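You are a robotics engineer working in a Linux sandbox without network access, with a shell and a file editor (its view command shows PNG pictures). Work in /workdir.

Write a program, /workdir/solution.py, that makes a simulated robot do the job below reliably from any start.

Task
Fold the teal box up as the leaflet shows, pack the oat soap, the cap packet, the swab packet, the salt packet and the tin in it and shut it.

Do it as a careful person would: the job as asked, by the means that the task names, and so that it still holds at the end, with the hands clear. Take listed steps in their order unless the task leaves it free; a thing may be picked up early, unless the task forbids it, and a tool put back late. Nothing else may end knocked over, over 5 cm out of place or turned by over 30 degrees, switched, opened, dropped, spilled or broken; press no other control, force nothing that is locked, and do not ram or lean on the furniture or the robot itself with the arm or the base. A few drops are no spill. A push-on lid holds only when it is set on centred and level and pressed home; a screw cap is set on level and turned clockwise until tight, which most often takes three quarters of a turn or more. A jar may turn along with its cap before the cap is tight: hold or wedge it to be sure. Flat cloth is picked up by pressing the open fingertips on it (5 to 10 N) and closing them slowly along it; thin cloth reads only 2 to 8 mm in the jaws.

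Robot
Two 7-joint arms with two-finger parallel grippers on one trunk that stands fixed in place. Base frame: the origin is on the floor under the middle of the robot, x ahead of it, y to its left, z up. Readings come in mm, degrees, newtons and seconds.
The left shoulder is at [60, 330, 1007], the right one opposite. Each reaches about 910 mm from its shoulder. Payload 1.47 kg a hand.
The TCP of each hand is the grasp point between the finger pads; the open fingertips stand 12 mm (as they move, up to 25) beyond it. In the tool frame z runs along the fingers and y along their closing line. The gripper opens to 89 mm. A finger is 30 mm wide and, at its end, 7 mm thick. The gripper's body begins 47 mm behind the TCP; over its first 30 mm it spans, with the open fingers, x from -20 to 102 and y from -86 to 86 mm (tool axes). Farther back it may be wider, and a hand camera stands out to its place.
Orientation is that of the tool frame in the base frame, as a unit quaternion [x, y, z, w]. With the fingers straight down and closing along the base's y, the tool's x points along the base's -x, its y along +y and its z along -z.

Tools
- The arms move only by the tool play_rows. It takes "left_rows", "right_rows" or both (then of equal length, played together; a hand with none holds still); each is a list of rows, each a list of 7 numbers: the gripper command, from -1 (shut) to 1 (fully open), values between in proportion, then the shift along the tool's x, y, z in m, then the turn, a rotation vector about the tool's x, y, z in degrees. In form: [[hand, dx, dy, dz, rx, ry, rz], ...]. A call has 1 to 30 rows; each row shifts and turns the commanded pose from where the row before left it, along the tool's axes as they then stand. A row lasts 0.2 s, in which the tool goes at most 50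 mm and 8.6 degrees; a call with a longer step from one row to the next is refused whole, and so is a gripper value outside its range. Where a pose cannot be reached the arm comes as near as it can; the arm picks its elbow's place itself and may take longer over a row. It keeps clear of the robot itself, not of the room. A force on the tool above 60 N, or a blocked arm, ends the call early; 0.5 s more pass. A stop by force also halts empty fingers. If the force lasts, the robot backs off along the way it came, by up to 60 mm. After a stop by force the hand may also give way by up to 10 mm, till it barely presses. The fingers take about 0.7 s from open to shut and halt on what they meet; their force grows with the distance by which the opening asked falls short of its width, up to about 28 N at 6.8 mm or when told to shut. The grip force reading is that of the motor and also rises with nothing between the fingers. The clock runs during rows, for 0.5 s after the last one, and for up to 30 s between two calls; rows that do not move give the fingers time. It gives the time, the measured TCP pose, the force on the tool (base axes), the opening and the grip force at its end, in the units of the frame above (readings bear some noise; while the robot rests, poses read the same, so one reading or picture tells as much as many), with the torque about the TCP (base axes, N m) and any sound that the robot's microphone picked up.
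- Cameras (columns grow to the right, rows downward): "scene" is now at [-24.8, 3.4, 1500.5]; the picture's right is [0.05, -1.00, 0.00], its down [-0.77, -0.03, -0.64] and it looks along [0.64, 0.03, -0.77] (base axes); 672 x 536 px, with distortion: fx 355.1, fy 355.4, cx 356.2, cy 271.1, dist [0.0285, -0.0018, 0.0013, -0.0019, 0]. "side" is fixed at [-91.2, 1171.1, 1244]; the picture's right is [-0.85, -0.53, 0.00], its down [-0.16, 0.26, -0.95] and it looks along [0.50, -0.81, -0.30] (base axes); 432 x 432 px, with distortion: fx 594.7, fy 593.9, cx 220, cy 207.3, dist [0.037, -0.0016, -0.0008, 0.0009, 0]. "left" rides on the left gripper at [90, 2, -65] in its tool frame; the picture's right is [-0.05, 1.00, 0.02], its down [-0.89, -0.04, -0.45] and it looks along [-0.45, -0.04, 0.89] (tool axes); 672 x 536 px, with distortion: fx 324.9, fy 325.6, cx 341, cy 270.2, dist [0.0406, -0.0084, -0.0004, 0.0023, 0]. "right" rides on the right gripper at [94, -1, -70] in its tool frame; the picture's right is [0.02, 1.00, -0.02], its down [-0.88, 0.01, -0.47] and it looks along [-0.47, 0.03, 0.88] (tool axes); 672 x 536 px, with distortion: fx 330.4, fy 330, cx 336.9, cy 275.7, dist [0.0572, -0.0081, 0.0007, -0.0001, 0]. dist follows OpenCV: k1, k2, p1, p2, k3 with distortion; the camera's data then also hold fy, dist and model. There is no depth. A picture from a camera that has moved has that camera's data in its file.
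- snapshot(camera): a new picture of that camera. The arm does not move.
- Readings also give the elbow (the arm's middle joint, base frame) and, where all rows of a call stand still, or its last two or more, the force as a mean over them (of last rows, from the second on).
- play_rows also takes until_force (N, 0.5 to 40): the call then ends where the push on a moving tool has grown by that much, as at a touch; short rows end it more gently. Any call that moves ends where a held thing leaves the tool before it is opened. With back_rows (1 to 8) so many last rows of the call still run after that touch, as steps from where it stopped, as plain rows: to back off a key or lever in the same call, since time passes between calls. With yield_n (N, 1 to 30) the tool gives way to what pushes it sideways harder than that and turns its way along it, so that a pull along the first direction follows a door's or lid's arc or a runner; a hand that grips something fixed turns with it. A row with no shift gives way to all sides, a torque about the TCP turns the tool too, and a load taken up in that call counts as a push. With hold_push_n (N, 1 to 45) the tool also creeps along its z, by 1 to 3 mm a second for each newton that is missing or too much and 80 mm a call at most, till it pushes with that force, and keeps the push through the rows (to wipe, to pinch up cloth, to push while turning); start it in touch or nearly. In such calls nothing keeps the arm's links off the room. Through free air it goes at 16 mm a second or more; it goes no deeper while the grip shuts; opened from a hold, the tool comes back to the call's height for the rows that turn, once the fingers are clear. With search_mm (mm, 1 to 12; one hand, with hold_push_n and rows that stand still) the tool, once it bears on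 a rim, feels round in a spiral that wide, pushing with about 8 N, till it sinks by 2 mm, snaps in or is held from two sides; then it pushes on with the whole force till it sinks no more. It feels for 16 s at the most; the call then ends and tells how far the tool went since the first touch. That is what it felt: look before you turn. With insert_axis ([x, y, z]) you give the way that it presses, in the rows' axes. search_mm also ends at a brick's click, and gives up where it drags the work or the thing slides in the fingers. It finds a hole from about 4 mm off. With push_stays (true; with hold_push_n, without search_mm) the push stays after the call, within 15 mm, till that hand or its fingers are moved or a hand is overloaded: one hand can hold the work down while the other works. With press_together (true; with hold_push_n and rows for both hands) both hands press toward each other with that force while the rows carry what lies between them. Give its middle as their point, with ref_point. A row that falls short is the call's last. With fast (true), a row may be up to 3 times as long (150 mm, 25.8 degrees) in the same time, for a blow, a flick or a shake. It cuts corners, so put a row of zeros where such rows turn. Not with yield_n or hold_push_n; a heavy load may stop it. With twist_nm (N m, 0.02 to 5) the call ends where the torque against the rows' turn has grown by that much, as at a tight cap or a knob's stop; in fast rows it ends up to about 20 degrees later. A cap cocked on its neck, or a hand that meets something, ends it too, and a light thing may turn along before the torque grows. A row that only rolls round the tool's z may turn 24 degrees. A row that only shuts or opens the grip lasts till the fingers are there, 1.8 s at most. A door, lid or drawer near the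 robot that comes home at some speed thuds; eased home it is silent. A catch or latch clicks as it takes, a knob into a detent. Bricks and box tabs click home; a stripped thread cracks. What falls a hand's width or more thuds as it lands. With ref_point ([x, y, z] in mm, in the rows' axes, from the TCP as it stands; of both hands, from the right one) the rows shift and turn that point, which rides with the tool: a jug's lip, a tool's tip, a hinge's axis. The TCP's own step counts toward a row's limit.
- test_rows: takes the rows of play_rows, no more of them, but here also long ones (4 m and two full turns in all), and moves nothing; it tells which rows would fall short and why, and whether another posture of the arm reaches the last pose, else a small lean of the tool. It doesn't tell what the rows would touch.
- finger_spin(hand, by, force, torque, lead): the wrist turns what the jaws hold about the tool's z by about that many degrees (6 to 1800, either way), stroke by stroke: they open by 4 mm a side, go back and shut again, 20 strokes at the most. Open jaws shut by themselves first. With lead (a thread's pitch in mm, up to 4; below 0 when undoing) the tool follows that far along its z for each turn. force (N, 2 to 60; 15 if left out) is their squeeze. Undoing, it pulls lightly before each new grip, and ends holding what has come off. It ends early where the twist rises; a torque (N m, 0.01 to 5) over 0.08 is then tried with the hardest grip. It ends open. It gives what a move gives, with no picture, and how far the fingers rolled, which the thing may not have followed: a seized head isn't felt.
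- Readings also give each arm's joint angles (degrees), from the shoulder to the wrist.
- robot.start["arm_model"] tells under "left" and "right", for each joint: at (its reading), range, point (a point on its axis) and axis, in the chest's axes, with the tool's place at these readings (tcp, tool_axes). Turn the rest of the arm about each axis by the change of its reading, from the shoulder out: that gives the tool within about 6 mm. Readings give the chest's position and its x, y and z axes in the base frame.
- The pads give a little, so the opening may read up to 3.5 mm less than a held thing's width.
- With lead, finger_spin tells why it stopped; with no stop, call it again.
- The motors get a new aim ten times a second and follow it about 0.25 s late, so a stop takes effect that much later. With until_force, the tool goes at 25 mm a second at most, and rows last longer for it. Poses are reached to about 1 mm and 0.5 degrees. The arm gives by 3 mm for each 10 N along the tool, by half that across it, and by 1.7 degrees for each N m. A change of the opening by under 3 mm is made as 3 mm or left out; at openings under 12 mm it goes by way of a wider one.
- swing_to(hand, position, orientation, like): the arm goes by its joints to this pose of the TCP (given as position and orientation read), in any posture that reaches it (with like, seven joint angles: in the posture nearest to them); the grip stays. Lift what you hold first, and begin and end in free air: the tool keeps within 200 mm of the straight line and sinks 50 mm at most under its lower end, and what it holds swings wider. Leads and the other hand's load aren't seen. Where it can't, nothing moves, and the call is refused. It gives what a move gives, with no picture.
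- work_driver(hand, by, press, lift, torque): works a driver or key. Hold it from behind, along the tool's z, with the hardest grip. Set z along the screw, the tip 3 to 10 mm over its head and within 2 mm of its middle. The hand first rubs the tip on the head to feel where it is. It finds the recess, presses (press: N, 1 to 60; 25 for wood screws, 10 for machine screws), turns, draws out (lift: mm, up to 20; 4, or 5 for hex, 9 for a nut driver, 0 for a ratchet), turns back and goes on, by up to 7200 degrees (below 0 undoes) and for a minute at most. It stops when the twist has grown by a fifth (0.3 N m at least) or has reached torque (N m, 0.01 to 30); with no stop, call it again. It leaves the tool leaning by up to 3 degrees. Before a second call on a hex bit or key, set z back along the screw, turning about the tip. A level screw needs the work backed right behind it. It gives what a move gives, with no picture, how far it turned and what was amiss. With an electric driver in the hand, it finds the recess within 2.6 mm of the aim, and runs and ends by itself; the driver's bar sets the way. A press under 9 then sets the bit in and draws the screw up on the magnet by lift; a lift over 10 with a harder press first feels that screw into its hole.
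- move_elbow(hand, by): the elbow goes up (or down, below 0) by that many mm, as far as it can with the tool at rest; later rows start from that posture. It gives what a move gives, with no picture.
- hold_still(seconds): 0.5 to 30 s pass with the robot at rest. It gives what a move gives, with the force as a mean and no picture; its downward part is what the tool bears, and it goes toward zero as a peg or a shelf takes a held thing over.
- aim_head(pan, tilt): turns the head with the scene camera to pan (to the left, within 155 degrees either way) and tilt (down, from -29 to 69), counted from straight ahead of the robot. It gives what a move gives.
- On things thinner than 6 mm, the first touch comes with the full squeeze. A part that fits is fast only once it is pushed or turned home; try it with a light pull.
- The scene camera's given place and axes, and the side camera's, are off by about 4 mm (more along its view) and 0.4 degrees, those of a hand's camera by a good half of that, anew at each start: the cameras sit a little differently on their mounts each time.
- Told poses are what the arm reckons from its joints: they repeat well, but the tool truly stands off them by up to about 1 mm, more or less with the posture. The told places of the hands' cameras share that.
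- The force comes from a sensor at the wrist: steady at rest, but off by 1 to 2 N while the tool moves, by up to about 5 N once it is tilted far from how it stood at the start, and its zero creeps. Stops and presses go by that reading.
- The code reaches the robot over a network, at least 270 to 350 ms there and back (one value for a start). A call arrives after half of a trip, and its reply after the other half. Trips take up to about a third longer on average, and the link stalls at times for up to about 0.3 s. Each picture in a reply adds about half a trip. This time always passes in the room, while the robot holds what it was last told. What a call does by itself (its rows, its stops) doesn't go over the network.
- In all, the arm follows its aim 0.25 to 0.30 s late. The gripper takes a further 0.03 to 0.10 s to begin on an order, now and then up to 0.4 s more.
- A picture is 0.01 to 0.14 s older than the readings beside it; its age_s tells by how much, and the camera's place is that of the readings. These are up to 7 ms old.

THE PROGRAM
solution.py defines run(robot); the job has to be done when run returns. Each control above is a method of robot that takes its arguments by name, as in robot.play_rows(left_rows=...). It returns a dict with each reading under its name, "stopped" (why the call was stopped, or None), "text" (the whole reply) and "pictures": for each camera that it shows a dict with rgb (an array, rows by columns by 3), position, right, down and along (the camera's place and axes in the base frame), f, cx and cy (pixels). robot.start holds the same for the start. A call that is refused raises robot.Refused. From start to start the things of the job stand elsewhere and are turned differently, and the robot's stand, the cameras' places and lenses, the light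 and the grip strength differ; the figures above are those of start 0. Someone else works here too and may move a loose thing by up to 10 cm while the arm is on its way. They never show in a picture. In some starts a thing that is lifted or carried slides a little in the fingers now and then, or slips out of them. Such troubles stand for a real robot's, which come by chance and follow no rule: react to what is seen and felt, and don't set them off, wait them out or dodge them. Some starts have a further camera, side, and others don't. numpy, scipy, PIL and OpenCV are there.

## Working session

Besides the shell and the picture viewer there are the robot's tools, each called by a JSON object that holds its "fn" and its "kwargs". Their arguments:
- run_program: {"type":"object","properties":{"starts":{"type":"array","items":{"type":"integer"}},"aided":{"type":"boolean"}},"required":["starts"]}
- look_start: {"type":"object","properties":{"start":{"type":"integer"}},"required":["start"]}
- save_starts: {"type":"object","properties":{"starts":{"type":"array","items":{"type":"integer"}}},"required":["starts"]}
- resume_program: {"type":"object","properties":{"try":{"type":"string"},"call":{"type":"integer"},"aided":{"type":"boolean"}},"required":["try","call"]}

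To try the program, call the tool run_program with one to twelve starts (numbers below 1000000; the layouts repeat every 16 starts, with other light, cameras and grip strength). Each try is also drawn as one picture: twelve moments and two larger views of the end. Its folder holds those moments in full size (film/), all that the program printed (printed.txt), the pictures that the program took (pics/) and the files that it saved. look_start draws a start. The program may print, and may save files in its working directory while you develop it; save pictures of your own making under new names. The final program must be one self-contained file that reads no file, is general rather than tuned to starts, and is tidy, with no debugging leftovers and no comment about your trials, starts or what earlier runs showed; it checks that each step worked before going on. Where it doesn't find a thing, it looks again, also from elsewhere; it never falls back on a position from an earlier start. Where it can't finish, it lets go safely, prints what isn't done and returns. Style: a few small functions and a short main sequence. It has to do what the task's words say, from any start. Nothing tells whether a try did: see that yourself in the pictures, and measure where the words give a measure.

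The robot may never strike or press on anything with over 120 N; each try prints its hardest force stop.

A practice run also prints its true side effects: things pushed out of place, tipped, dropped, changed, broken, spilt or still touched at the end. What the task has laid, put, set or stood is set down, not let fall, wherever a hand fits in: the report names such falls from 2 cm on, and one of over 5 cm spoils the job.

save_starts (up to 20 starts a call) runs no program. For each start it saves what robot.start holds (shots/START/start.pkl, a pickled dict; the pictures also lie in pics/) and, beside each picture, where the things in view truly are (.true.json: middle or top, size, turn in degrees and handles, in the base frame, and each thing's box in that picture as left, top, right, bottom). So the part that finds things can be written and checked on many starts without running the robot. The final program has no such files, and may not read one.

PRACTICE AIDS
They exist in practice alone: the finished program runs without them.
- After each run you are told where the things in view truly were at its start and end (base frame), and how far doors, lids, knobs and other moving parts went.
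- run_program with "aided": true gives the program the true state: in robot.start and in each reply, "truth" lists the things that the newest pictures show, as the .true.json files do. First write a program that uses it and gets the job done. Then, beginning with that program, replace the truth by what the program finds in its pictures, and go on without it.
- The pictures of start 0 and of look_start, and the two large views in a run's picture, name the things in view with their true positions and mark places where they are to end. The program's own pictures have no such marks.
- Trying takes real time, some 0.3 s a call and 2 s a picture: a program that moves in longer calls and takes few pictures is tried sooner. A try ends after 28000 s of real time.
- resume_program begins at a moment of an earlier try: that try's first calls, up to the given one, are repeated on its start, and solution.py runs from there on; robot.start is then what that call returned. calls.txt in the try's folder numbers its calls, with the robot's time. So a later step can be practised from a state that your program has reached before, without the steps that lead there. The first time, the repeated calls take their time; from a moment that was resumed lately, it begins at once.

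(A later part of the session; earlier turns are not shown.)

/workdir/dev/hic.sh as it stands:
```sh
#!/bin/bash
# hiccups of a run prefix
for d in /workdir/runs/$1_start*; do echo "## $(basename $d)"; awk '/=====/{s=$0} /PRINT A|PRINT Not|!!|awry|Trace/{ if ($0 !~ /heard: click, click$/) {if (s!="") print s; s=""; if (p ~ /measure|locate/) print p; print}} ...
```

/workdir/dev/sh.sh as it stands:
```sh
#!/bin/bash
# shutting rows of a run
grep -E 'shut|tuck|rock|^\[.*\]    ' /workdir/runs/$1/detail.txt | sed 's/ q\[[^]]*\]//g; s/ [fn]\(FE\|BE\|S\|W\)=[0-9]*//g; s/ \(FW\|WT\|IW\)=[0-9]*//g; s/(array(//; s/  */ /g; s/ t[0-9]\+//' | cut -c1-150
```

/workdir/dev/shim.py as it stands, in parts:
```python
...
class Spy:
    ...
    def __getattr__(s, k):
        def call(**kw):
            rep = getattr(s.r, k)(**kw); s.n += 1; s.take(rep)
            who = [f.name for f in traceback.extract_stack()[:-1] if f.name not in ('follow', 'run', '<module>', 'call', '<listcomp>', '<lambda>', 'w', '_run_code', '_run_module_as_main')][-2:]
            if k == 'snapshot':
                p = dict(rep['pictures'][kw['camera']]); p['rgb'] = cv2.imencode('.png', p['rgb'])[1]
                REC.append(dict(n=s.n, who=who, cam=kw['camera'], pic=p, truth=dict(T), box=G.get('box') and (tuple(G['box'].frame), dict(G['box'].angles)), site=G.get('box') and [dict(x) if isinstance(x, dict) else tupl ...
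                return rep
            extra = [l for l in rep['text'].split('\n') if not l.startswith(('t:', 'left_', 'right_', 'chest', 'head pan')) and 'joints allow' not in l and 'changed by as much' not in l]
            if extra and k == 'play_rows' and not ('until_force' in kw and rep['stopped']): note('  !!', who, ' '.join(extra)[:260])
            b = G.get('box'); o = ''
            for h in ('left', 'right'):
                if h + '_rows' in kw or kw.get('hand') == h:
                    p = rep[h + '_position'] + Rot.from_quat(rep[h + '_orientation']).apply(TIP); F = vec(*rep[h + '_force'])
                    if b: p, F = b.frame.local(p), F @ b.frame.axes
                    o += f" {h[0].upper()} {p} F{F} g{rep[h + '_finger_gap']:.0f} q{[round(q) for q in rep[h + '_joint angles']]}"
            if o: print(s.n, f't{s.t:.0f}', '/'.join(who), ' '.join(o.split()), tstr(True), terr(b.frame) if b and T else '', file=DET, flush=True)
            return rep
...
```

```bash
cd /workdir; cp -r src tmp/src_080; dev/hic.sh 080 260; for s in 212 230 241 243 245 247 250 253; do tail -1 runs/080_start$s/log.txt; done; dev/sh.sh 080_start253
```

```text
## 080_start212
[203] ===== fold_in near front ear
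[213] measure near front ear 31.5 | fS=89 fFE=-18 fBE=-18 nS=85 nFE=92 nBE=-19
[213] PRINT the near front ear sprang back too far. | fS=89 fFE=-18 fBE=-18 nS=85 nFE=92 nBE=-19 ['fold_in', 'check']
## 080_start230
## 080_start241
[67] ===== fold_up near side
[73]   !! ['press', 'bear'] stops so far: 1 stopped in row 4 (left hand): the arm was blocked
[73]   !! ['press', 'bear'] stops so far: 1 stopped in row 4 (left hand): the arm was blocked
[73] PRINT stopped in row 4 (left hand): the arm was blocked. |  ['fold_up', 'pin', 'press', 'bear', 'follow', 'follow']
[73] PRINT stopped in row 4 (left hand): the arm was blocked. |  ['fold_up', 'pin', 'press', 'bear', 'follow', 'follow']
[76]   !! ['withdraw', 'withdraw'] stops so far: 1
[77]   !! ['withdraw', 'withdraw'] stops so far: 1
[78]   !! ['withdraw', 'rise'] stops so far: 1
[98] locate 0.0 841 [-0.1 -0. ] 0.0 err [-0.2  0.1 -0.8] -0.3 0
[101]   !! ['pin', 'visit'] stops so far: 1
[102]   !! ['visit', 'feel_to'] stops so far: 1
[103]   !! ['press', 'bear'] stops so far: 1
[104]   !! ['press', 'bear'] stops so far: 1
[106] locate 0.0 410 [-0.7 -1. ] -0.1 err [ 0.5  1.2 -0.8] -0.2 0
[107]   !! ['prise', 'visit'] stops so far: 1
[108]   !! ['visit', 'feel_to'] stops so far: 1
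[109]   !! ['prise', 'catch_edge'] stops so far: 1
[110]   !! ['prise', 'catch_edge'] stops so far: 1
[111]   !! ['catch_edge', 'bear'] stops so far: 1
[112]   !! ['catch_edge', 'bear'] stops so far: 1
[113]   !! ['catch_edge', 'bear'] stops so far: 1
[114]   !! ['fold_up', 'prise'] stops so far: 1
[115]   !! ['fold_up', 'prise'] stops so far: 1
[116]   !! ['prise', 'catch_edge'] stops so far: 1
[117]   !! ['catch_edge', 'bear'] stops so far: 1
[118]   !! ['catch_edge', 'bear'] stops so far: 1
[119]   !! ['catch_edge', 'bear'] stops so far: 1
[120]   !! ['fold_up', 'prise'] stops so far: 1
[121]   !! ['fold_up', 'prise'] stops so far: 1
[123] locate 0.0 206 [0.8 0.8] 0.3 err [-0.4  0.3 -0.8] -0.5 0
[124]   !! ['fold_up', 'push_over'] stops so far: 1
[125]   !! ['fold_up', 'push_over'] stops so far: 1
[126]   !! ['fold_up', 'push_over'] stops so far: 1
[127]   !! ['lift', 'rise'] stops so far: 1
[129]   !! ['lift', 'rise'] stops so far: 1
[130] ===== draw_near near side
[131]   !! ['overlook', 'stand_by'] stops so far: 1
[134]   !! ['lift', 'rise'] stops so far: 1
[135]   !! ['overlook', 'stand_by'] stops so far: 1
[140] locate 0.0 880 [ 0.1 -3.1] 0.1 err [0.3 0.5 0.2] 0.4 0
[143]   !! ['draw_near', 'visit'] stops so far: 1
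[144]   !! ['visit', 'feel_to'] stops so far: 1
[145]   !! ['persist', 'draw_near'] stops so far: 1
[146]   !! ['persist', 'draw_near'] stops so far: 1
[147]   !! ['persist', 'draw_near'] stops so far: 1
[148]   !! ['lift', 'rise'] stops so far: 1
[149]   !! ['overlook', 'stand_by'] stops so far: 1
[156] ===== fold_up far side
[159]   !! ['pin', 'visit'] stops so far: 1
[160]   !! ['visit', 'feel_to'] stops so far: 1
[161]   !! ['press', 'bear'] stops so far: 1
[162]   !! ['press', 'bear'] stops so far: 1
[164] locate 0.0 435 [-0.7 -0.9] -0.1 err [ 0.7  0.5 -0.8] -0.2 0
[165]   !! ['prise', 'visit'] stops so far: 1
[166]   !! ['visit', 'feel_to'] stops so far: 1
[167]   !! ['prise', 'catch_edge'] stops so far: 1
[168]   !! ['prise', 'catch_edge'] stops so far: 1
[169]   !! ['catch_edge', 'bear'] stops so far: 1
[170]   !! ['catch_edge', 'bear'] stops so far: 1
[171]   !! ['catch_edge', 'bear'] stops so far: 1
[172]   !! ['catch_edge', 'bear'] stops so far: 1
[173]   !! ['fold_up', 'prise'] stops so far: 1
[174]   !! ['fold_up', 'prise'] stops so far: 1
[175]   !! ['prise', 'catch_edge'] stops so far: 1
[176]   !! ['prise', 'catch_edge'] stops so far: 1
[177]   !! ['catch_edge', 'bear'] stops so far: 1
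[178]   !! ['catch_edge', 'bear'] stops so far: 1
[179]   !! ['catch_edge', 'bear'] stops so far: 1
[180]   !! ['fold_up', 'prise'] stops so far: 1
[181]   !! ['fold_up', 'prise'] stops so far: 1
[183] locate 0.01 361 [-1.9  0.3] 0.0 err [ 0.5  0.1 -0.8] -0.3 0
[184]   !! ['fold_up', 'push_over'] stops so far: 1
[185]   !! ['fold_up', 'push_over'] stops so far: 1
[186]   !! ['fold_up', 'push_over'] stops so far: 1
[187]   !! ['lift', 'rise'] stops so far: 1
[189]   !! ['lift', 'rise'] stops so far: 1
[190] ===== fold_in near front ear
[191]   !! ['fold_in', 'visit'] stops so far: 1
[192]   !! ['fold_in', 'visit'] stops so far: 1
[193]   !! ['visit', 'feel_to'] stops so far: 1
[194]   !! ['persist', 'fold_in'] stops so far: 1
[195]   !! ['persist', 'fold_in'] stops so far: 1
[196]   !! ['persist', 'fold_in'] stops so far: 1
[197]   !! ['lift', 'rise'] stops so far: 1
[199]   !! ['lift', 'rise'] stops so far: 1
[200] ===== fold_in far front ear
[201]   !! ['fold_in', 'visit'] stops so far: 1
[202]   !! ['visit', 'feel_to'] stops so far: 1
[203]   !! ['persist', 'fold_in'] stops so far: 1
[204]   !! ['persist', 'fold_in'] stops so far: 1
[205]   !! ['persist', 'fold_in'] stops so far: 1
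[206]   !! ['lift', 'rise'] stops so far: 1
[208]   !! ['lift', 'rise'] stops so far: 1
[209] ===== fold_in near back ear
[210]   !! ['lift', 'rise'] stops so far: 1
[211]   !! ['fold_in', 'stand_by'] stops so far: 1
[214]   !! ['pin', 'visit'] stops so far: 1
[215]   !! ['visit', 'feel_to'] stops so far: 1
[216]   !! ['press', 'bear'] stops so far: 1
[217]   !! ['press', 'bear'] stops so far: 1
[219] locate 0.0 607 [-0.5  0.2] -0.1 err [ 0.1 -1.3 -0.8] -0.2 0
[220]   !! ['fold_in', 'visit'] stops so far: 1
[221]   !! ['visit', 'feel_to'] stops so far: 1
[222]   !! ['persist', 'fold_in'] stops so far: 1
[223]   !! ['persist', 'fold_in'] stops so far: 1
[224]   !! ['persist', 'fold_in'] stops so far: 1
[225]   !! ['lift', 'rise'] stops so far: 1
[227]   !! ['lift', 'rise'] stops so far: 1
[228] ===== fold_in far back ear
[229]   !! ['fold_in', 'visit'] stops so far: 1
[230]   !! ['visit', 'feel_to'] stops so far: 1
[231]   !! ['persist', 'fold_in'] stops so far: 1
[232]   !! ['persist', 'fold_in'] stops so far: 1
[233]   !! ['persist', 'fold_in'] stops so far: 1
[234]   !! ['lift', 'rise'] stops so far: 1
[236]   !! ['lift', 'rise'] stops so far: 1
[237] ===== square_up far side
[238]   !! ['square_up', 'visit'] stops so far: 1
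[239]   !! ['visit', 'feel_to'] stops so far: 1
[240]   !! ['persist', 'square_up'] stops so far: 1
[241]   !! ['persist', 'square_up'] stops so far: 1
[242]   !! ['lift', 'rise'] stops so far: 1
[244]   !! ['lift', 'rise'] stops so far: 1
[245] ===== square_up near side
[246]   !! ['square_up', 'visit'] stops so far: 1
[247]   !! ['visit', 'feel_to'] stops so far: 1
[248]   !! ['persist', 'square_up'] stops so far: 1
[249]   !! ['persist', 'square_up'] stops so far: 1
[250]   !! ['lift', 'rise'] stops so far: 1
[252]   !! ['lift', 'rise'] stops so far: 1
[253] ===== wedge_up inner wall
[254]   !! ['lift', 'rise'] stops so far: 1
[255]   !! ['pin_for_front', 'stand_by'] stops so far: 1
[258]   !! ['pin', 'visit'] stops so far: 1
[259]   !! ['visit', 'feel_to'] stops so far: 1
[260]   !! ['press', 'bear'] stops so far: 1
[261]   !! ['press', 'bear'] stops so far: 1
[263] locate 0.0 489 [-1.6  0. ] 0.5 err [ 0.6  0.6 -0.8] 0.4 0
[264]   !! ['prise', 'visit'] stops so far: 1
[265]   !! ['visit', 'feel_to'] stops so far: 1
[266]   !! ['prise', 'catch_edge'] stops so far: 1
[267]   !! ['prise', 'catch_edge'] stops so far: 1
[268]   !! ['catch_edge', 'bear'] stops so far: 1
[269]   !! ['catch_edge', 'bear'] stops so far: 1
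[270]   !! ['catch_edge', 'bear'] stops so far: 1
[271]   !! ['wedge_up', 'prise'] stops so far: 1
[272]   !! ['wedge_up', 'prise'] stops so far: 1
[273]   !! ['prise', 'catch_edge'] stops so far: 1
[274]   !! ['prise', 'catch_edge'] stops so far: 1
[275]   !! ['catch_edge', 'bear'] stops so far: 1
[276]   !! ['catch_edge', 'bear'] stops so far: 1
[277]   !! ['wedge_up', 'prise'] stops so far: 1
[278]   !! ['wedge_up', 'prise'] stops so far: 1
[279]   !! ['persist', 'wedge_up'] stops so far: 1
[280]   !! ['persist', 'wedge_up'] stops so far: 1
[281]   !! ['persist', 'wedge_up'] stops so far: 1
[282]   !! ['lift', 'rise'] stops so far: 1
[284]   !! ['lift', 'rise'] stops so far: 1
[285] ===== crease wall top
[286]   !! ['crease', 'visit'] stops so far: 1
[287]   !! ['visit', 'feel_to'] stops so far: 1
[288]   !! ['persist', 'crease'] stops so far: 1
[289]   !! ['crease', 'bear'] stops so far: 1
[290]   !! ['crease', 'bear'] stops so far: 1
[291]   !! ['crease', 'bear'] stops so far: 1
[292]   !! ['crease', 'bear'] stops so far: 1
[293]   !! ['crease', 'bear'] stops so far: 1
[294]   !! ['lift', 'rise'] stops so far: 1
[296]   !! ['lift', 'rise'] stops so far: 1
[297] ===== roll_over inner wall
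[298]   !! ['roll_over', 'visit'] stops so far: 1
[299]   !! ['visit', 'feel_to'] stops so far: 1
[300]   !! ['persist', 'roll_over'] stops so far: 1
[301]   !! ['persist', 'roll_over'] stops so far: 1
[302]   !! ['persist', 'roll_over'] stops so far: 1
[303]   !! ['press_home', 'bear'] stops so far: 1
[304]   !! ['press_home', 'bear'] heard: click, click stops so far: 1
[305]   !! ['persist', 'roll_over'] stops so far: 1
[306]   !! ['persist', 'roll_over'] stops so far: 1
[307]   !! ['lift', 'rise'] stops so far: 1
[309]   !! ['lift', 'rise'] stops so far: 1
[310] measure front wall 90.0 | fS=90 fBE=92 FW=90 WT=88 IW=91 nS=91 nFE=90 nBE=97
[311]   !! ['roll_over', 'visit'] stops so far: 1
[312]   !! ['visit', 'feel_to'] stops so far: 1
[312] ===== fold_up far wing
[313]   !! ['lift', 'rise'] stops so far: 1
[314]   !! ['fold_up', 'stand_by'] stops so far: 1
[317]   !! ['lift', 'rise'] stops so far: 1
[318]   !! ['pin', 'visit'] stops so far: 1
[319]   !! ['visit', 'feel_to'] stops so far: 1
[320]   !! ['press', 'bear'] stops so far: 1
[321]   !! ['press', 'bear'] stops so far: 1
[323] locate 0.0 453 [-0.7  0.7] -0.4 err [ 0.4 -1.2  0.2] -0.3 0
[324]   !! ['prise', 'visit'] stops so far: 1
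[325]   !! ['visit', 'feel_to'] stops so far: 1
[326]   !! ['prise', 'catch_edge'] stops so far: 1
[327]   !! ['prise', 'catch_edge'] stops so far: 1
[328]   !! ['catch_edge', 'bear'] stops so far: 1
[329]   !! ['catch_edge', 'bear'] stops so far: 1
[330]   !! ['catch_edge', 'bear'] stops so far: 1
[331]   !! ['catch_edge', 'bear'] stops so far: 1
[332]   !! ['fold_up', 'prise'] stops so far: 1
[333]   !! ['fold_up', 'prise'] stops so far: 1
[334]   !! ['prise', 'catch_edge'] stops so far: 1
[335]   !! ['prise', 'catch_edge'] stops so far: 1
[336]   !! ['catch_edge', 'bear'] stops so far: 1
[337]   !! ['catch_edge', 'bear'] stops so far: 1
[338]   !! ['catch_edge', 'bear'] stops so far: 1
[339]   !! ['fold_up', 'prise'] stops so far: 1
[340]   !! ['fold_up', 'prise'] stops so far: 1
[342] locate 0.01 370 [-0.4 -0.2] 0.2 err [ 0.7 -0.   0.2] -0.5 0
[343]   !! ['fold_up', 'push_over'] stops so far: 1
[344]   !! ['fold_up', 'push_over'] stops so far: 1
[345]   !! ['fold_up', 'push_over'] stops so far: 1
[346]   !! ['lift', 'rise'] stops so far: 1
[348]   !! ['lift', 'rise'] stops so far: 1
[349] ===== fold_up near wing
[350]   !! ['fold_up', 'stand_by'] stops so far: 1
[353]   !! ['lift', 'rise'] stops so far: 1
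[354]   !! ['pin', 'visit'] stops so far: 1
[355]   !! ['visit', 'feel_to'] stops so far: 1
[356]   !! ['press', 'bear'] stops so far: 1
[357]   !! ['press', 'bear'] stops so far: 1
[359] locate 0.0 588 [-0.3  1. ] 0.0 err [-0.1 -0.1  0.2] 0.5 0
[360]   !! ['prise', 'visit'] stops so far: 1
[361]   !! ['visit', 'feel_to'] stops so far: 1
[362]   !! ['prise', 'catch_edge'] stops so far: 1
[363]   !! ['prise', 'catch_edge'] stops so far: 1
[364]   !! ['prise', 'catch_edge'] stops so far: 1
[365]   !! ['catch_edge', 'bear'] stops so far: 1
[366]   !! ['catch_edge', 'bear'] stops so far: 1
[367]   !! ['catch_edge', 'bear'] stops so far: 1
[368]   !! ['catch_edge', 'bear'] stops so far: 1
[369]   !! ['fold_up', 'prise'] stops so far: 1
[370]   !! ['fold_up', 'prise'] stops so far: 1
[371]   !! ['prise', 'catch_edge'] stops so far: 1
[372]   !! ['prise', 'catch_edge'] stops so far: 1
[373]   !! ['prise', 'catch_edge'] stops so far: 1
[374]   !! ['catch_edge', 'bear'] stops so far: 1
[375]   !! ['catch_edge', 'bear'] stops so far: 1
[376]   !! ['catch_edge', 'bear'] stops so far: 1
[377]   !! ['fold_up', 'prise'] stops so far: 1
[378]   !! ['fold_up', 'prise'] stops so far: 1
[380] locate 0.01 346 [-0.6 -0.9] -0.2 err [0.5 0.7 0.2] 0.7 0
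[381]   !! ['fold_up', 'push_over'] stops so far: 1
[382]   !! ['fold_up', 'push_over'] stops so far: 1
[383]   !! ['fold_up', 'push_over'] stops so far: 1
[384]   !! ['lift', 'rise'] stops so far: 1
[386]   !! ['lift', 'rise'] stops so far: 1
[387] ===== fold_up flap
[388]   !! ['fold_up', 'stand_by'] stops so far: 1
[391]   !! ['lift', 'rise'] stops so far: 1
[392]   !! ['pin', 'visit'] stops so far: 1
[393]   !! ['visit', 'feel_to'] stops so far: 1
[394]   !! ['press', 'bear'] stops so far: 1
[395]   !! ['press', 'bear'] stops so far: 1
[397] locate 0.0 611 [-0.1  1.9] 0.3 err [-0.4 -0.3  0.2] 0.4 0
[398]   !! ['prise', 'visit'] stops so far: 1
[399]   !! ['visit', 'feel_to'] stops so far: 1
[400]   !! ['prise', 'catch_edge'] stops so far: 1
[401]   !! ['prise', 'catch_edge'] stops so far: 1
[402]   !! ['catch_edge', 'bear'] stops so far: 1
[403]   !! ['catch_edge', 'bear'] stops so far: 1
[404]   !! ['catch_edge', 'bear'] stops so far: 1
[405]   !! ['fold_up', 'prise'] stops so far: 1
[406]   !! ['fold_up', 'prise'] stops so far: 1
[407]   !! ['prise', 'catch_edge'] stops so far: 1
[408]   !! ['prise', 'catch_edge'] stops so far: 1
[409]   !! ['catch_edge', 'bear'] stops so far: 1
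[410]   !! ['catch_edge', 'bear'] stops so far: 1
[411]   !! ['fold_up', 'prise'] stops so far: 1
[412]   !! ['fold_up', 'prise'] stops so far: 1
[414] locate 0.0 403 [-0.5 -0.7] 0.0 err [ 0.1 -0.6  0.2] 0.4 0
[415]   !! ['fold_up', 'push_over'] stops so far: 1
[416]   !! ['fold_up', 'push_over'] stops so far: 1
[417]   !! ['lift', 'rise'] stops so far: 1
[419]   !! ['lift', 'rise'] stops so far: 1
[420] ===== touch_up far wing
[421]   !! ['lift', 'rise'] stops so far: 1
[422]   !! ['overlook', 'stand_by'] stops so far: 1
[425]   !! ['overlook', 'stand_by'] stops so far: 1
[437] ===== swing_up back wall
[440]   !! ['hold_ridge', 'visit'] stops so far: 1
[441]   !! ['visit', 'feel_to'] stops so far: 1
[442]   !! ['hold_ridge', 'feel_to'] stops so far: 1
[443]   !! ['press', 'bear'] stops so far: 1
[444]   !! ['press', 'bear'] stops so far: 1
[445]   !! ['press', 'bear'] stops so far: 1
[448] locate 0.0 741 [-0.8 -0.2] -0.2 err [ 0.9  0.9 -0.8] 0.5 0
[449]   !! ['swing_up', 'visit'] stops so far: 1
[450]   !! ['visit', 'feel_to'] stops so far: 1
[451]   !! ['persist', 'swing_up'] stops so far: 1
[452]   !! ['persist', 'swing_up'] stops so far: 1
[453]   !! ['persist', 'swing_up'] stops so far: 1
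[454]   !! ['persist', 'swing_up'] stops so far: 1
[455]   !! ['persist', 'swing_up'] stops so far: 1
[456]   !! ['persist', 'swing_up'] stops so far: 1
[457]   !! ['persist', 'swing_up'] stops so far: 1
[458]   !! ['persist', 'swing_up'] stops so far: 1
[459]   !! ['lift', 'rise'] stops so far: 1
[460]   !! ['overlook', 'stand_by'] stops so far: 1
[463]   !! ['lift', 'rise'] stops so far: 1
[464]   !! ['overlook', 'stand_by'] stops so far: 1
[469] ===== pack cap packet
[474]   !! ['find_thing', 'look_down_at'] stops so far: 1
[476]   !! ['move_thing', 'pick_up'] stops so far: 1
[478]   !! ['pick_up', 'feel_to'] stops so far: 1
[479]   !! ['move_thing', 'pick_up'] stops so far: 1
[480]   !! ['move_thing', 'pick_up'] stops so far: 1
[481]   !! ['move_thing', 'pick_up'] stops so far: 1
[482]   !! ['move_thing', 'pick_up'] stops so far: 1
[483]   !! ['move_thing', 'set_down'] stops so far: 1
[484]   !! ['move_thing', 'set_down'] stops so far: 1
[485]   !! ['set_down', 'rise'] stops so far: 1
[485] PRINT the jaws missed the cap packet. | fFE=90 FW=90 WT=88 IW=91 nFE=90 ['pack', 'move_thing', 'move_thing', 'pick_up']
[505] locate 0.0 791 [-0.1 -0.2] -0.0 err [ 0.4  0.9 -0.8] 0.4 0
[510]   !! ['find_thing', 'look_down_at'] stops so far: 1
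[514]   !! ['find_thing', 'look_down_at'] stops so far: 1
[516]   !! ['move_thing', 'pick_up'] stops so far: 1
[518]   !! ['pick_up', 'feel_to'] stops so far: 1
[519]   !! ['move_thing', 'pick_up'] stops so far: 1
[520]   !! ['move_thing', 'carry'] stops so far: 1
[521]   !! ['move_thing', 'carry'] stops so far: 1
[523]   !! ['move_thing', 'set_down'] stops so far: 1
[524]   !! ['move_thing', 'set_down'] stops so far: 1
[525]   !! ['set_down', 'rise'] stops so far: 1
[528]   !! ['find_thing', 'look_down_at'] stops so far: 1
[532] ===== pack tin
[535]   !! ['find_thing', 'look_down_at'] stops so far: 1
[537]   !! ['move_thing', 'pick_up'] stops so far: 1
[539]   !! ['pick_up', 'feel_to'] stops so far: 1
[540]   !! ['move_thing', 'pick_up'] stops so far: 1
[541]   !! ['move_thing', 'carry'] stops so far: 1
[542]   !! ['move_thing', 'carry'] stops so far: 1
[543]   !! ['move_thing', 'carry'] stops so far: 1
[545]   !! ['move_thing', 'set_down'] stops so far: 1
[546]   !! ['move_thing', 'set_down'] stops so far: 1
[547]   !! ['set_down', 'rise'] stops so far: 1
[550]   !! ['find_thing', 'look_down_at'] stops so far: 1
[554] ===== pack swab packet
[557]   !! ['find_thing', 'look_down_at'] stops so far: 1
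[559]   !! ['move_thing', 'pick_up'] stops so far: 1
[561]   !! ['pick_up', 'feel_to'] stops so far: 1
[562]   !! ['move_thing', 'pick_up'] stops so far: 1
[563]   !! ['move_thing', 'carry'] stops so far: 1
[564]   !! ['move_thing', 'carry'] stops so far: 1
[566]   !! ['move_thing', 'set_down'] stops so far: 1
[567]   !! ['move_thing', 'set_down'] stops so far: 1
[568]   !! ['set_down', 'rise'] stops so far: 1
[571]   !! ['find_thing', 'look_down_at'] stops so far: 1
[575] ===== pack oat soap
[580]   !! ['find_thing', 'look_down_at'] stops so far: 1
[581] grasp awry 63 20 room 30 [ 0.   0.  13.9] 85
[582]   !! ['move_thing', 'pick_up'] stops so far: 1
[584]   !! ['pick_up', 'feel_to'] stops so far: 1
[585]   !! ['move_thing', 'pick_up'] stops so far: 1
[586]   !! ['move_thing', 'carry'] stops so far: 1
[587]   !! ['move_thing', 'carry'] stops so far: 1
[589]   !! ['move_thing', 'set_down'] stops so far: 1
[590]   !! ['move_thing', 'set_down'] stops so far: 1
[591]   !! ['set_down', 'rise'] stops so far: 1
[594]   !! ['find_thing', 'look_down_at'] stops so far: 1
[596]   !! ['move_thing', 'pick_up'] stops so far: 1
[598]   !! ['pick_up', 'feel_to'] stops so far: 1
[599]   !! ['move_thing', 'pick_up'] stops so far: 1
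[600]   !! ['move_thing', 'carry'] stops so far: 1
[601]   !! ['move_thing', 'carry'] stops so far: 1
[602]   !! ['move_thing', 'carry'] stops so far: 1
[604]   !! ['move_thing', 'set_down'] stops so far: 1
[605]   !! ['move_thing', 'set_down'] stops so far: 1
[606]   !! ['set_down', 'rise'] stops so far: 1
[611]   !! ['find_thing', 'look_down_at'] stops so far: 1
[615] ===== pack salt packet
[620]   !! ['find_thing', 'look_down_at'] stops so far: 1
[622]   !! ['move_thing', 'pick_up'] stops so far: 1
[624]   !! ['pick_up', 'feel_to'] stops so far: 1
[625]   !! ['move_thing', 'pick_up'] stops so far: 1
[626]   !! ['move_thing', 'carry'] stops so far: 1
[627]   !! ['move_thing', 'carry'] stops so far: 1
[628]   !! ['move_thing', 'carry'] stops so far: 1
[630]   !! ['move_thing', 'set_down'] stops so far: 1
[631]   !! ['move_thing', 'set_down'] stops so far: 1
[632]   !! ['set_down', 'rise'] stops so far: 1
[637]   !! ['find_thing', 'look_down_at'] stops so far: 1
[641] ===== check_on cap packet
[644]   !! ['find_thing', 'look_down_at'] stops so far: 1
[648] ===== check_on tin
[651]   !! ['find_thing', 'look_down_at'] stops so far: 1
[655] ===== check_on swab packet
[658]   !! ['find_thing', 'look_down_at'] stops so far: 1
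[662] ===== check_on oat soap
[665]   !! ['find_thing', 'look_down_at'] stops so far: 1
[669] ===== check_on salt packet
[672]   !! ['find_thing', 'look_down_at'] stops so far: 1
[683] ===== shut lid
[686]   !! ['hold_ridge', 'visit'] stops so far: 1
[687]   !! ['visit', 'feel_to'] stops so far: 1
[688]   !! ['hold_ridge', 'feel_to'] stops so far: 1
[689]   !! ['press', 'bear'] stops so far: 1
[690]   !! ['press', 'bear'] stops so far: 1
[691]   !! ['press', 'bear'] stops so far: 1
[692]   !! ['press', 'bear'] stops so far: 1
[695] locate 0.02 688 [-0.8 -0.7] -0.0 err [ 1.4  0.6 -0.8] 0.2 0
[696]   !! ['persist', 'shut'] stops so far: 1
[697]   !! ['persist', 'shut'] stops so far: 1
[698]   !! ['persist', 'shut'] stops so far: 1
[699]   !! ['shut', 'tuck_flap'] stops so far: 1
[700]   !! ['tuck_flap', 'rock'] stops so far: 1
[701]   !! ['press', 'bear'] stops so far: 1
[702]   !! ['press', 'bear'] stops so far: 1
[703]   !! ['tuck_flap', 'feel_to'] stops so far: 1
[704]   !! ['tuck_flap', 'rock'] stops so far: 1
[705]   !! ['shut', 'tuck_flap'] stops so far: 1
[706]   !! ['tuck_flap', 'rock'] stops so far: 1
[707]   !! ['shut', 'tuck_flap'] stops so far: 1
[708]   !! ['persist', 'shut'] stops so far: 1
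[709]   !! ['persist', 'shut'] stops so far: 1
[710]   !! ['persist', 'shut'] stops so far: 1
[711]   !! ['lift', 'rise'] stops so far: 1
[712]   !! ['lift', 'rise'] stops so far: 1
[713]   !! ['overlook', 'stand_by'] stops so far: 1
[716]   !! ['overlook', 'stand_by'] stops so far: 1
## 080_start243
[544] ===== pack swab packet
[554]   !! ['move_thing', 'carry'] stopped in row 9 (right hand): the held thing left the tool
[554]   !! ['move_thing', 'carry'] stopped in row 9 (right hand): the held thing left the tool
[557] PRINT stopped in row 9 (right hand): the held thing left the tool. | fS=89 fFE=90 fBE=94 FW=90 WT=89 IW=90 nS=91 nFE=90 nBE=91 ['pack', 'move_thing', 'move_thing', 'carry', 'follow', 'follow']
[693] ===== shut lid
[702] PRINT the fingers found nothing to press on. | fS=89 fFE=90 fBE=94 FW=90 WT=89 IW=90 FL=48 nS=91 nFE=90 nBE=91 ['shut', 'hold_ridge', 'press']
## 080_start245
[42] ===== clear_away tin
[58] PRINT the jaws missed the tin. |  ['clear_away', 'move_thing', 'move_thing', 'pick_up']
## 080_start247
[24] ===== clear_away cap packet
[28] grasp awry 50 5 room 30 [ 0.   0.  16.2] 72
[529] ===== pack swab packet
[533] grasp awry 33 35 room 22.4 [ 0.   0.  18.1] 55
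## 080_start250
[86] ===== clear_away salt packet
[96] PRINT the fingers met something on their way. |  ['clear_away', 'move_thing', 'move_thing', 'pick_up', 'feel_to']
[126] grasp awry 36 20 room 16.4 [ 0.   0.  17.9] 58
## 080_start253
[509] ===== pack cap packet
[521]   !! ['move_thing', 'carry'] stopped in row 22 (right hand): the held thing left the tool
[521]   !! ['move_thing', 'carry'] stopped in row 22 (right hand): the held thing left the tool
[524] PRINT stopped in row 22 (right hand): the held thing left the tool. | fS=89 fBE=89 FW=90 WT=87 IW=92 BW=32 fW=95 FL=49 nS=89 nFE=90 nBE=96 nW=96 ['pack', 'move_thing', 'move_thing', 'carry', 'follow', 'follow']
[732 t1535] END fFE=90 FW=90 WT=87 IW=92 LID=94 fW=95 FL=86 nFE=90 nW=96
[685 t1491] END fS=90 fBE=90 WT=88 BW=88 LID=94 fW=95 nS=91 nBE=90 nW=95
[726 t1474] END fS=90 fBE=90 WT=88 BW=88 LID=94 fW=95 nS=91 nBE=91 nW=95
[770 t1669] END fFE=90 FW=90 WT=89 IW=90 LID=93 fW=94 FL=87 nFE=90 nW=94
[728 t1568] END fS=90 fBE=90 WT=88 BW=88 LID=94 fW=94 nS=90 nBE=90 nW=94
[698 t1536] END fS=89 fBE=90 WT=88 BW=88 LID=93 fW=95 nS=90 nBE=90 nW=95
[724 t1603] END fS=90 fBE=90 WT=87 BW=88 LID=93 fW=94 nS=90 nBE=90 nW=95
[751 t1615] END fS=89 fBE=90 WT=87 BW=88 LID=92 fW=95 nS=89 nBE=91 nW=96
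[706] ===== shut lid
719 persist/shut L [ 0.5 234.8 95.6] F[-0.5 0.1 0.1] g0 FL=49 [-0.3, 1.3, -0.1]), 0.4, 0)
720 persist/shut L [ 0.9 92.9 64.9] F[-0.3 4.3 1.2] g0 BW=91 LID=24 [-0.3, 1.3, -0.1]), 0.4, 0)
721 persist/shut L [ 1.2 84.4 58.9] F[-0.5 2.5 1.9] g0 BW=91 FL=49 [-0.3, 1.3, -0.1]), 0.4, 0)
722 shut/tuck_flap R [ -0.5 -169.6 75.2] F[ 1. -0.2 0.6] g0 BW=90 LID=55 FL=49 [-0.3, 0.3, -0.1]), 0.4, 0)
723 tuck_flap/rock L [ 1.4 83.6 58.5] F[-0.2 1.7 2.2] g0 BW=91 LID=59 FL=49 [-0.3, 0.3, -0.1]), 0.4, 0)
726 tuck_flap/feel_to R [ -0.4 -92.6 58.6] F[ 1. -1.1 1.3] g0 BW=89 FL=101 [-0.3, 0.3, -0.1]), 0.4, 0)
727 tuck_flap/rock L [ 0.3 84.7 55.1] F[-0.1 1.8 18.4] g0 BW=90 FL=103 [-0.3, 0.3, -0.1]), 0.4, 0)
728 shut/tuck_flap R [ -0.5 -162. 57.8] F[1. 0. 1.1] g0 BW=90 LID=81 FL=96 [-0.3, 0.3, -0.1]), 0.4, 0)
729 tuck_flap/rock L [ 0.2 84.7 54.6] F[ 0.6 0.4 17. ] g0 BW=90 LID=88 FL=92 [-0.3, 0.3, -0.1]), 0.4, 0)
730 shut/tuck_flap L [-3.9 88.1 83.4] F[0.3 0.4 0.6] g0 BW=88 LID=91 FL=89 [-0.3, 0.3, -0.1]), 0.4, 0)
731 persist/shut L [ 0.9 -2.4 55.7] F[0.4 0.3 1.3] g0 LID=92 FL=88 [-0.3, 0.3, -0.1]), 0.4, 0)
732 persist/shut L [ 0.9 -2.4 55.6] F[0.5 0.4 1. ] g0 LID=92 FL=88 [-0.3, 0.3, -0.1]), 0.4, 0)
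733 persist/shut L [ 0.8 -2.9 86.2] F[0.2 0.2 0.6] g0 LID=92 FL=88 [-0.3, 0.3, -0.1]), 0.4, 0)
[744] PRINT The box is folded, packed and shut. | LID=92 FL=88 
```

View /workdir/runs/080_start253/film.png

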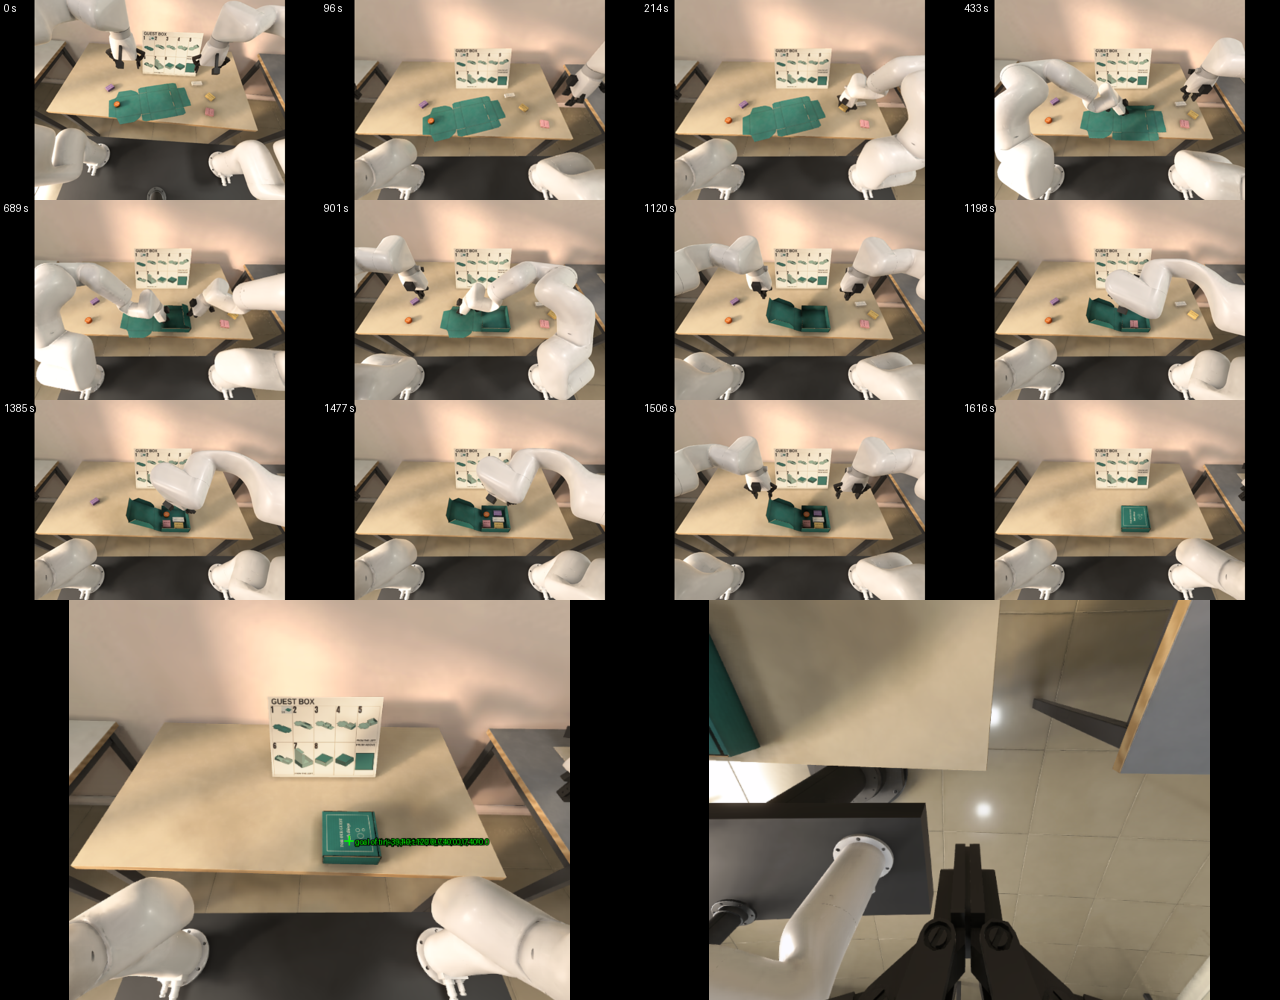

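```bash
cd /workdir && sed -i "s/ and 'changed by as much' not in l\]/ and 'changed by as much' not in l and 'stops so far' not in l]/" dev/shim.py; sed -i 's#\$d/log.txt |#<(grep -v "\\] stops so far: [0-9]*$" $d/log.txt) |#' dev/hic.sh; cat dev/det.sh; dev/det.sh 080_start241 66 78 'fS' q; dev/det.sh 080_start241 99 105 'fS' q; sed -n 66,75p runs/080_start241/calls.txt | cut -c1-300
```

```text
#!/bin/bash
# det.sh run from to [keep-regex]
awk -v a=$2 -v b=$3 '$1+0>=a && $1+0<=b' /workdir/runs/$1/detail.txt | python3 -c "
import sys,re
for l in sys.stdin:
    l=re.sub(r'\b([fn]?[A-Z]+)=(\S+) ',lambda m: m.group(0) if re.fullmatch('${4:-.*}',m.group(1)) else '',l)
    l=re.sub(r' t\d+ \w+/',' ',l).replace('(array(','').replace('),','')
    if not '$5': l=re.sub(r'q\[.*?\]','',l)
    print(' '.join(l.split())[:230])"
68 settle R [ 0.2 -253.9 239.6] F[-0.4 0.3 0.1] g89 q[-9, 5, -6, 104, 0, 71, -1] [-0.4, -0.2, -0.8] -0.3, 0)
70 visit L [49.2 41.7 88.3] F[-2.4 -1.1 -1.1] g0 q[33, 65, 1, 44, 34, 56, 90] [-0.4, -0.2, -0.8] -0.3, 0)
71 feel_to L [49.4 42.7 17.1] F[-1.1 -1.2 -0.8] g0 q[32, 71, 2, 44, 34, 50, 86] [-0.4, -0.2, -0.8] -0.3, 0)
72 bear L [45.9 43.6 8.9] F[ 3. -2.5 18. ] g0 q[32, 68, 4, 51, 36, 45, 82] [-0.4, -0.2, -0.8] -0.3, 0)
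73 bear L [45.4 43.9 9.5] F[-1.9 -1.6 1.7] g0 q[32, 67, 4, 54, 37, 43, 81] [-0.6, 0.8, -0.8] -0.3, 0)
74 settle R [-181.9 -405.5 303.4] F[-0.4 0.5 0. ] g89 q[-39, -24, -1, 122, -1, 82, -40] [-0.4, -0.2, -0.8] -0.3, 0)
76 withdraw L [44.8 41.8 10. ] F[-0.8 -0.4 0.9] g0 q[32, 67, 4, 54, 37, 43, 81] [-0.4, -0.2, -0.8] -0.3, 0)
77 withdraw L [46.2 40.5 11.9] F[-0.6 -2. 2.3] g16 q[32, 67, 4, 53, 37, 43, 82] [-5.5, -0.5, -0.8] -0.3, 0)
78 rise L [ 46.6 40.3 252.3] F[-1.9 -2.3 -0.6] g16 q[32, 52, 1, 44, 32, 62, 94] [-6.4, -0.8, -0.8] -0.3, 0)
99 settle R [ 0.1 -256.1 240.3] F[-0.4 -0. 0.1] g89 q[-16, 4, 1, 105, 0, 71, 0] [-0.2, 0.1, -0.8] -0.3, 0)
101 visit L [50.1 42.6 87.6] F[-1.6 -1.4 -0.8] g0 q[32, 64, 4, 45, 29, 56, 92] [-0.2, 0.1, -0.8] -0.3, 0)
102 feel_to L [50. 42.7 15.8] F[-1.1 -1.6 -0.4] g0 q[31, 70, 5, 45, 30, 50, 89] [-0.2, 0.1, -0.8] -0.3, 0)
103 bear L [47.4 43.9 8.7] F[ 2.3 -3.1 17.7] g0 q[31, 68, 6, 52, 32, 45, 85] [-0.2, 0.1, -0.8] -0.3, 0)
104 bear L [47.2 43.9 8.6] F[-0.2 -1.4 29. ] g0 q[31, 67, 7, 54, 32, 43, 84] [-0.2, 0.1, -0.8] -0.3, 0)
66 145.6 s snapshot
67 146.1 s snapshot
68 148.6 s swing_to
69 149.9 s hold_still
70 153.7 s play_rows
71 157.3 s play_rows
72 160.2 s play_rows
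73 162.3 s play_rows
74 164.9 s swing_to
75 166.2 s hold_still
```

```bash
cd /workdir && dev/det.sh 080_start243 693 703 'FW'; dev/det.sh 080_start243 725 740 'FW'; grep -h -A4 'hold_ridge/feel_to' runs/080_start2{12,30,41,45}/detail.txt | grep -v '^\[' | sed 's/ q\[.*//' | cut -c1-110
```

```text
694 settle L [ -0.2 405.2 239.6] F[-0.7 -0.1 0.2] g66 FW=90 [-0.1, 1.3, -0.8] 0.5, 0)
696 visit R [ 0.2 -135.7 79.3] F[ 0.4 -0.9 -0.4] g0 FW=90 [-0.1, 1.3, -0.8] 0.5, 0)
697 feel_to R [ 0.5 -135.5 71.9] F[ 0.3 -0.8 -0.2] g0 FW=90 [-0.1, 1.3, -0.8] 0.5, 0)
698 feel_to R [ 0.4 -91.3 59.2] F[ 0.3 -1.2 -0.4] g0 FW=90 [-0.1, 1.3, -0.8] 0.5, 0)
699 bear R [ -0.6 -92.8 55.3] F[ 0.2 -1.1 -0.3] g0 FW=90 [-0.1, 1.3, -0.8] 0.5, 0)
700 bear R [ -3.1 -93.6 51.9] F[ 0.1 -0.9 -0.4] g0 FW=90 [-0.1, 1.3, -0.8] 0.5, 0)
701 bear R [ -2.9 -94.1 50.6] F[-0.1 0.4 5.5] g0 FW=90 [-0.1, 1.3, -0.8] 0.5, 0)
702 bear R [ -2.8 -94.2 50.3] F[ 0.3 -0.5 8. ] g0 FW=90 [-0.1, 1.3, -0.8] 0.5, 0)
703 settle L [-13.2 688.9 299.4] F[-0.5 -0.1 0. ] g66 FW=90 [-0.1, 1.3, -0.8] 0.5, 0)
728 settle L [ 0. 405.1 239.6] F[-0.6 -0.2 0. ] g66 FW=90 [-0.3, 1.1, -0.8] -0.1, 0)
730 visit R [ 1.1 -134.5 79.7] F[ 0.1 -0.6 -0.5] g0 FW=90 [-0.3, 1.1, -0.8] -0.1, 0)
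731 feel_to R [ 0.6 -133.6 72. ] F[ 0.4 -0.8 -0.3] g0 FW=90 [-0.3, 1.1, -0.8] -0.1, 0)
732 feel_to R [ 1.1 -90.4 60.2] F[ 0.1 -0.9 -0.4] g0 FW=90 [-0.3, 1.1, -0.8] -0.1, 0)
733 bear R [ -0.3 -91.2 55.7] F[ 0.2 -0.8 -0.4] g0 FW=90 [-0.3, 1.1, -0.8] -0.1, 0)
734 bear R [ -1.8 -92.4 52.1] F[ 0.2 -1. -0.3] g0 FW=90 [-0.3, 1.1, -0.8] -0.1, 0)
735 bear R [ -2.5 -93.4 50.4] F[-0.7 -1.3 5.9] g0 FW=90 [-0.3, 1.1, -0.8] -0.1, 0)
736 bear R [ -2.5 -93.4 50.3] F[ 0.5 -0.4 8.2] g0 FW=90 [-0.3, 1.1, -0.8] -0.1, 0)
740 shut L [ 0.2 235.1 94.6] F[-1.5 0.3 -0.7] g0 FW=90 [ 0.5, 2.3, -0.8] -0.1, 0)
502 t1046 hold_ridge/feel_to R [ 0.7 -91.8 59.5] F[0.2 0.2 0.5] g0
503 t1048 press/bear R [ -2.4 -93.3 52.7] F[0.1 0.1 0.3] g0
504 t1049 press/bear R [ -2.3 -93.2 50.4] F[-0.2 -0.4 9.7] g0
505 t1050 press/bear R [ -2.6 -94.1 49.9] F[ 0.3 -0.3 12.2] g0
--
694 t1447 hold_ridge/feel_to R [ -1. -90.2 60.3] F[ 0.1 -0.1 0.6] g0
695 t1448 press/bear R [ -2.7 -91.4 54.8] F[0.3 0.1 0.5] g0
696 t1449 press/bear R [ -3.9 -91.8 51.9] F[ 0.9 -0.2 2.9] g0
697 t1450 press/bear R [ -3.9 -91.7 51.7] F[-0.9 -0. 9.2] g0
--
448 t971 hold_ridge/feel_to L [ 0.1 -91. 59.6] F[-0. -0.2 0.3] g0
449 t973 press/bear L [ -2.6 -92.5 53.2] F[0. 0.1 0.4] g0
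450 t974 press/bear L [ -2.9 -93.3 51.4] F[0.1 0.3 7.7] g0
451 t975 press/bear L [ -2.8 -93.3 51.3] F[-0.9 0.4 14.6] g0
--
645 t1396 hold_ridge/feel_to L [ -0.7 -90.3 59.6] F[ 0.3 -0. 0.1] g0
646 t1398 press/bear L [ -1.7 -91.5 56.3] F[ 0.3 -0.1 0.1] g0
647 t1399 press/bear L [ -2.5 -91.4 52.4] F[0.2 0.1 1.5] g0
648 t1400 press/bear L [ -2.9 -93.1 51.5] F[ 1.5 -0.4 5.3] g0
649 t1401 press/bear L [ -2.8 -93.2 51.4] F[-1.5 -0.5 9.5] g0
--
442 t902 hold_ridge/feel_to R [ -0.1 -91.9 59.5] F[-1.1 0.9 -0.1] g0
443 t903 press/bear R [ -4.2 -92.8 51.8] F[-1. 0.9 0.4] g0
444 t904 press/bear R [ -3.8 -93. 50.8] F[-1. -0.4 11. ] g0
--
688 t1386 hold_ridge/feel_to R [ 0. -91.3 59.7] F[-0.8 1.2 0.3] g0
689 t1388 press/bear R [ -2.5 -91.2 53.6] F[-1. 1.3 0.5] g0
690 t1389 press/bear R [ -2.9 -91.4 52.3] F[-0.1 0.2 5.8] g0
--
498 t1069 hold_ridge/feel_to R [ -0.1 -90.4 60.3] F[-0. -0.5 -0.4] g0
499 t1070 press/bear R [ -2.3 -92.1 54.3] F[-0. -0.6 -0.6] g0
500 t1071 press/bear R [ -3.8 -93.4 50.3] F[-0.1 -0.7 5.7] g0
501 t1073 press/bear R [ -3.7 -95. 49.4] F[ 0.6 -0.5 10.2] g0
502 t1074 press/bear R [ -3.6 -95.1 49.1] F[-1. -0.5 14.1] g0
--
690 t1474 hold_ridge/feel_to R [ -0.3 -90.3 60.1] F[-0.6 -0.9 -0.1] g0
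691 t1476 press/bear R [ -1.5 -91.9 55.4] F[-0.3 -0.8 0.1] g0
692 t1477 press/bear R [ -3.4 -93.6 52.2] F[-0.2 -0.6 -0.3] g0
693 t1478 press/bear R [ -3.2 -94.3 50.6] F[ 0.4 -0.7 5. ] g0
694 t1480 press/bear R [ -2.8 -95.5 50. ] F[-1. -0.9 9. ] g0
```

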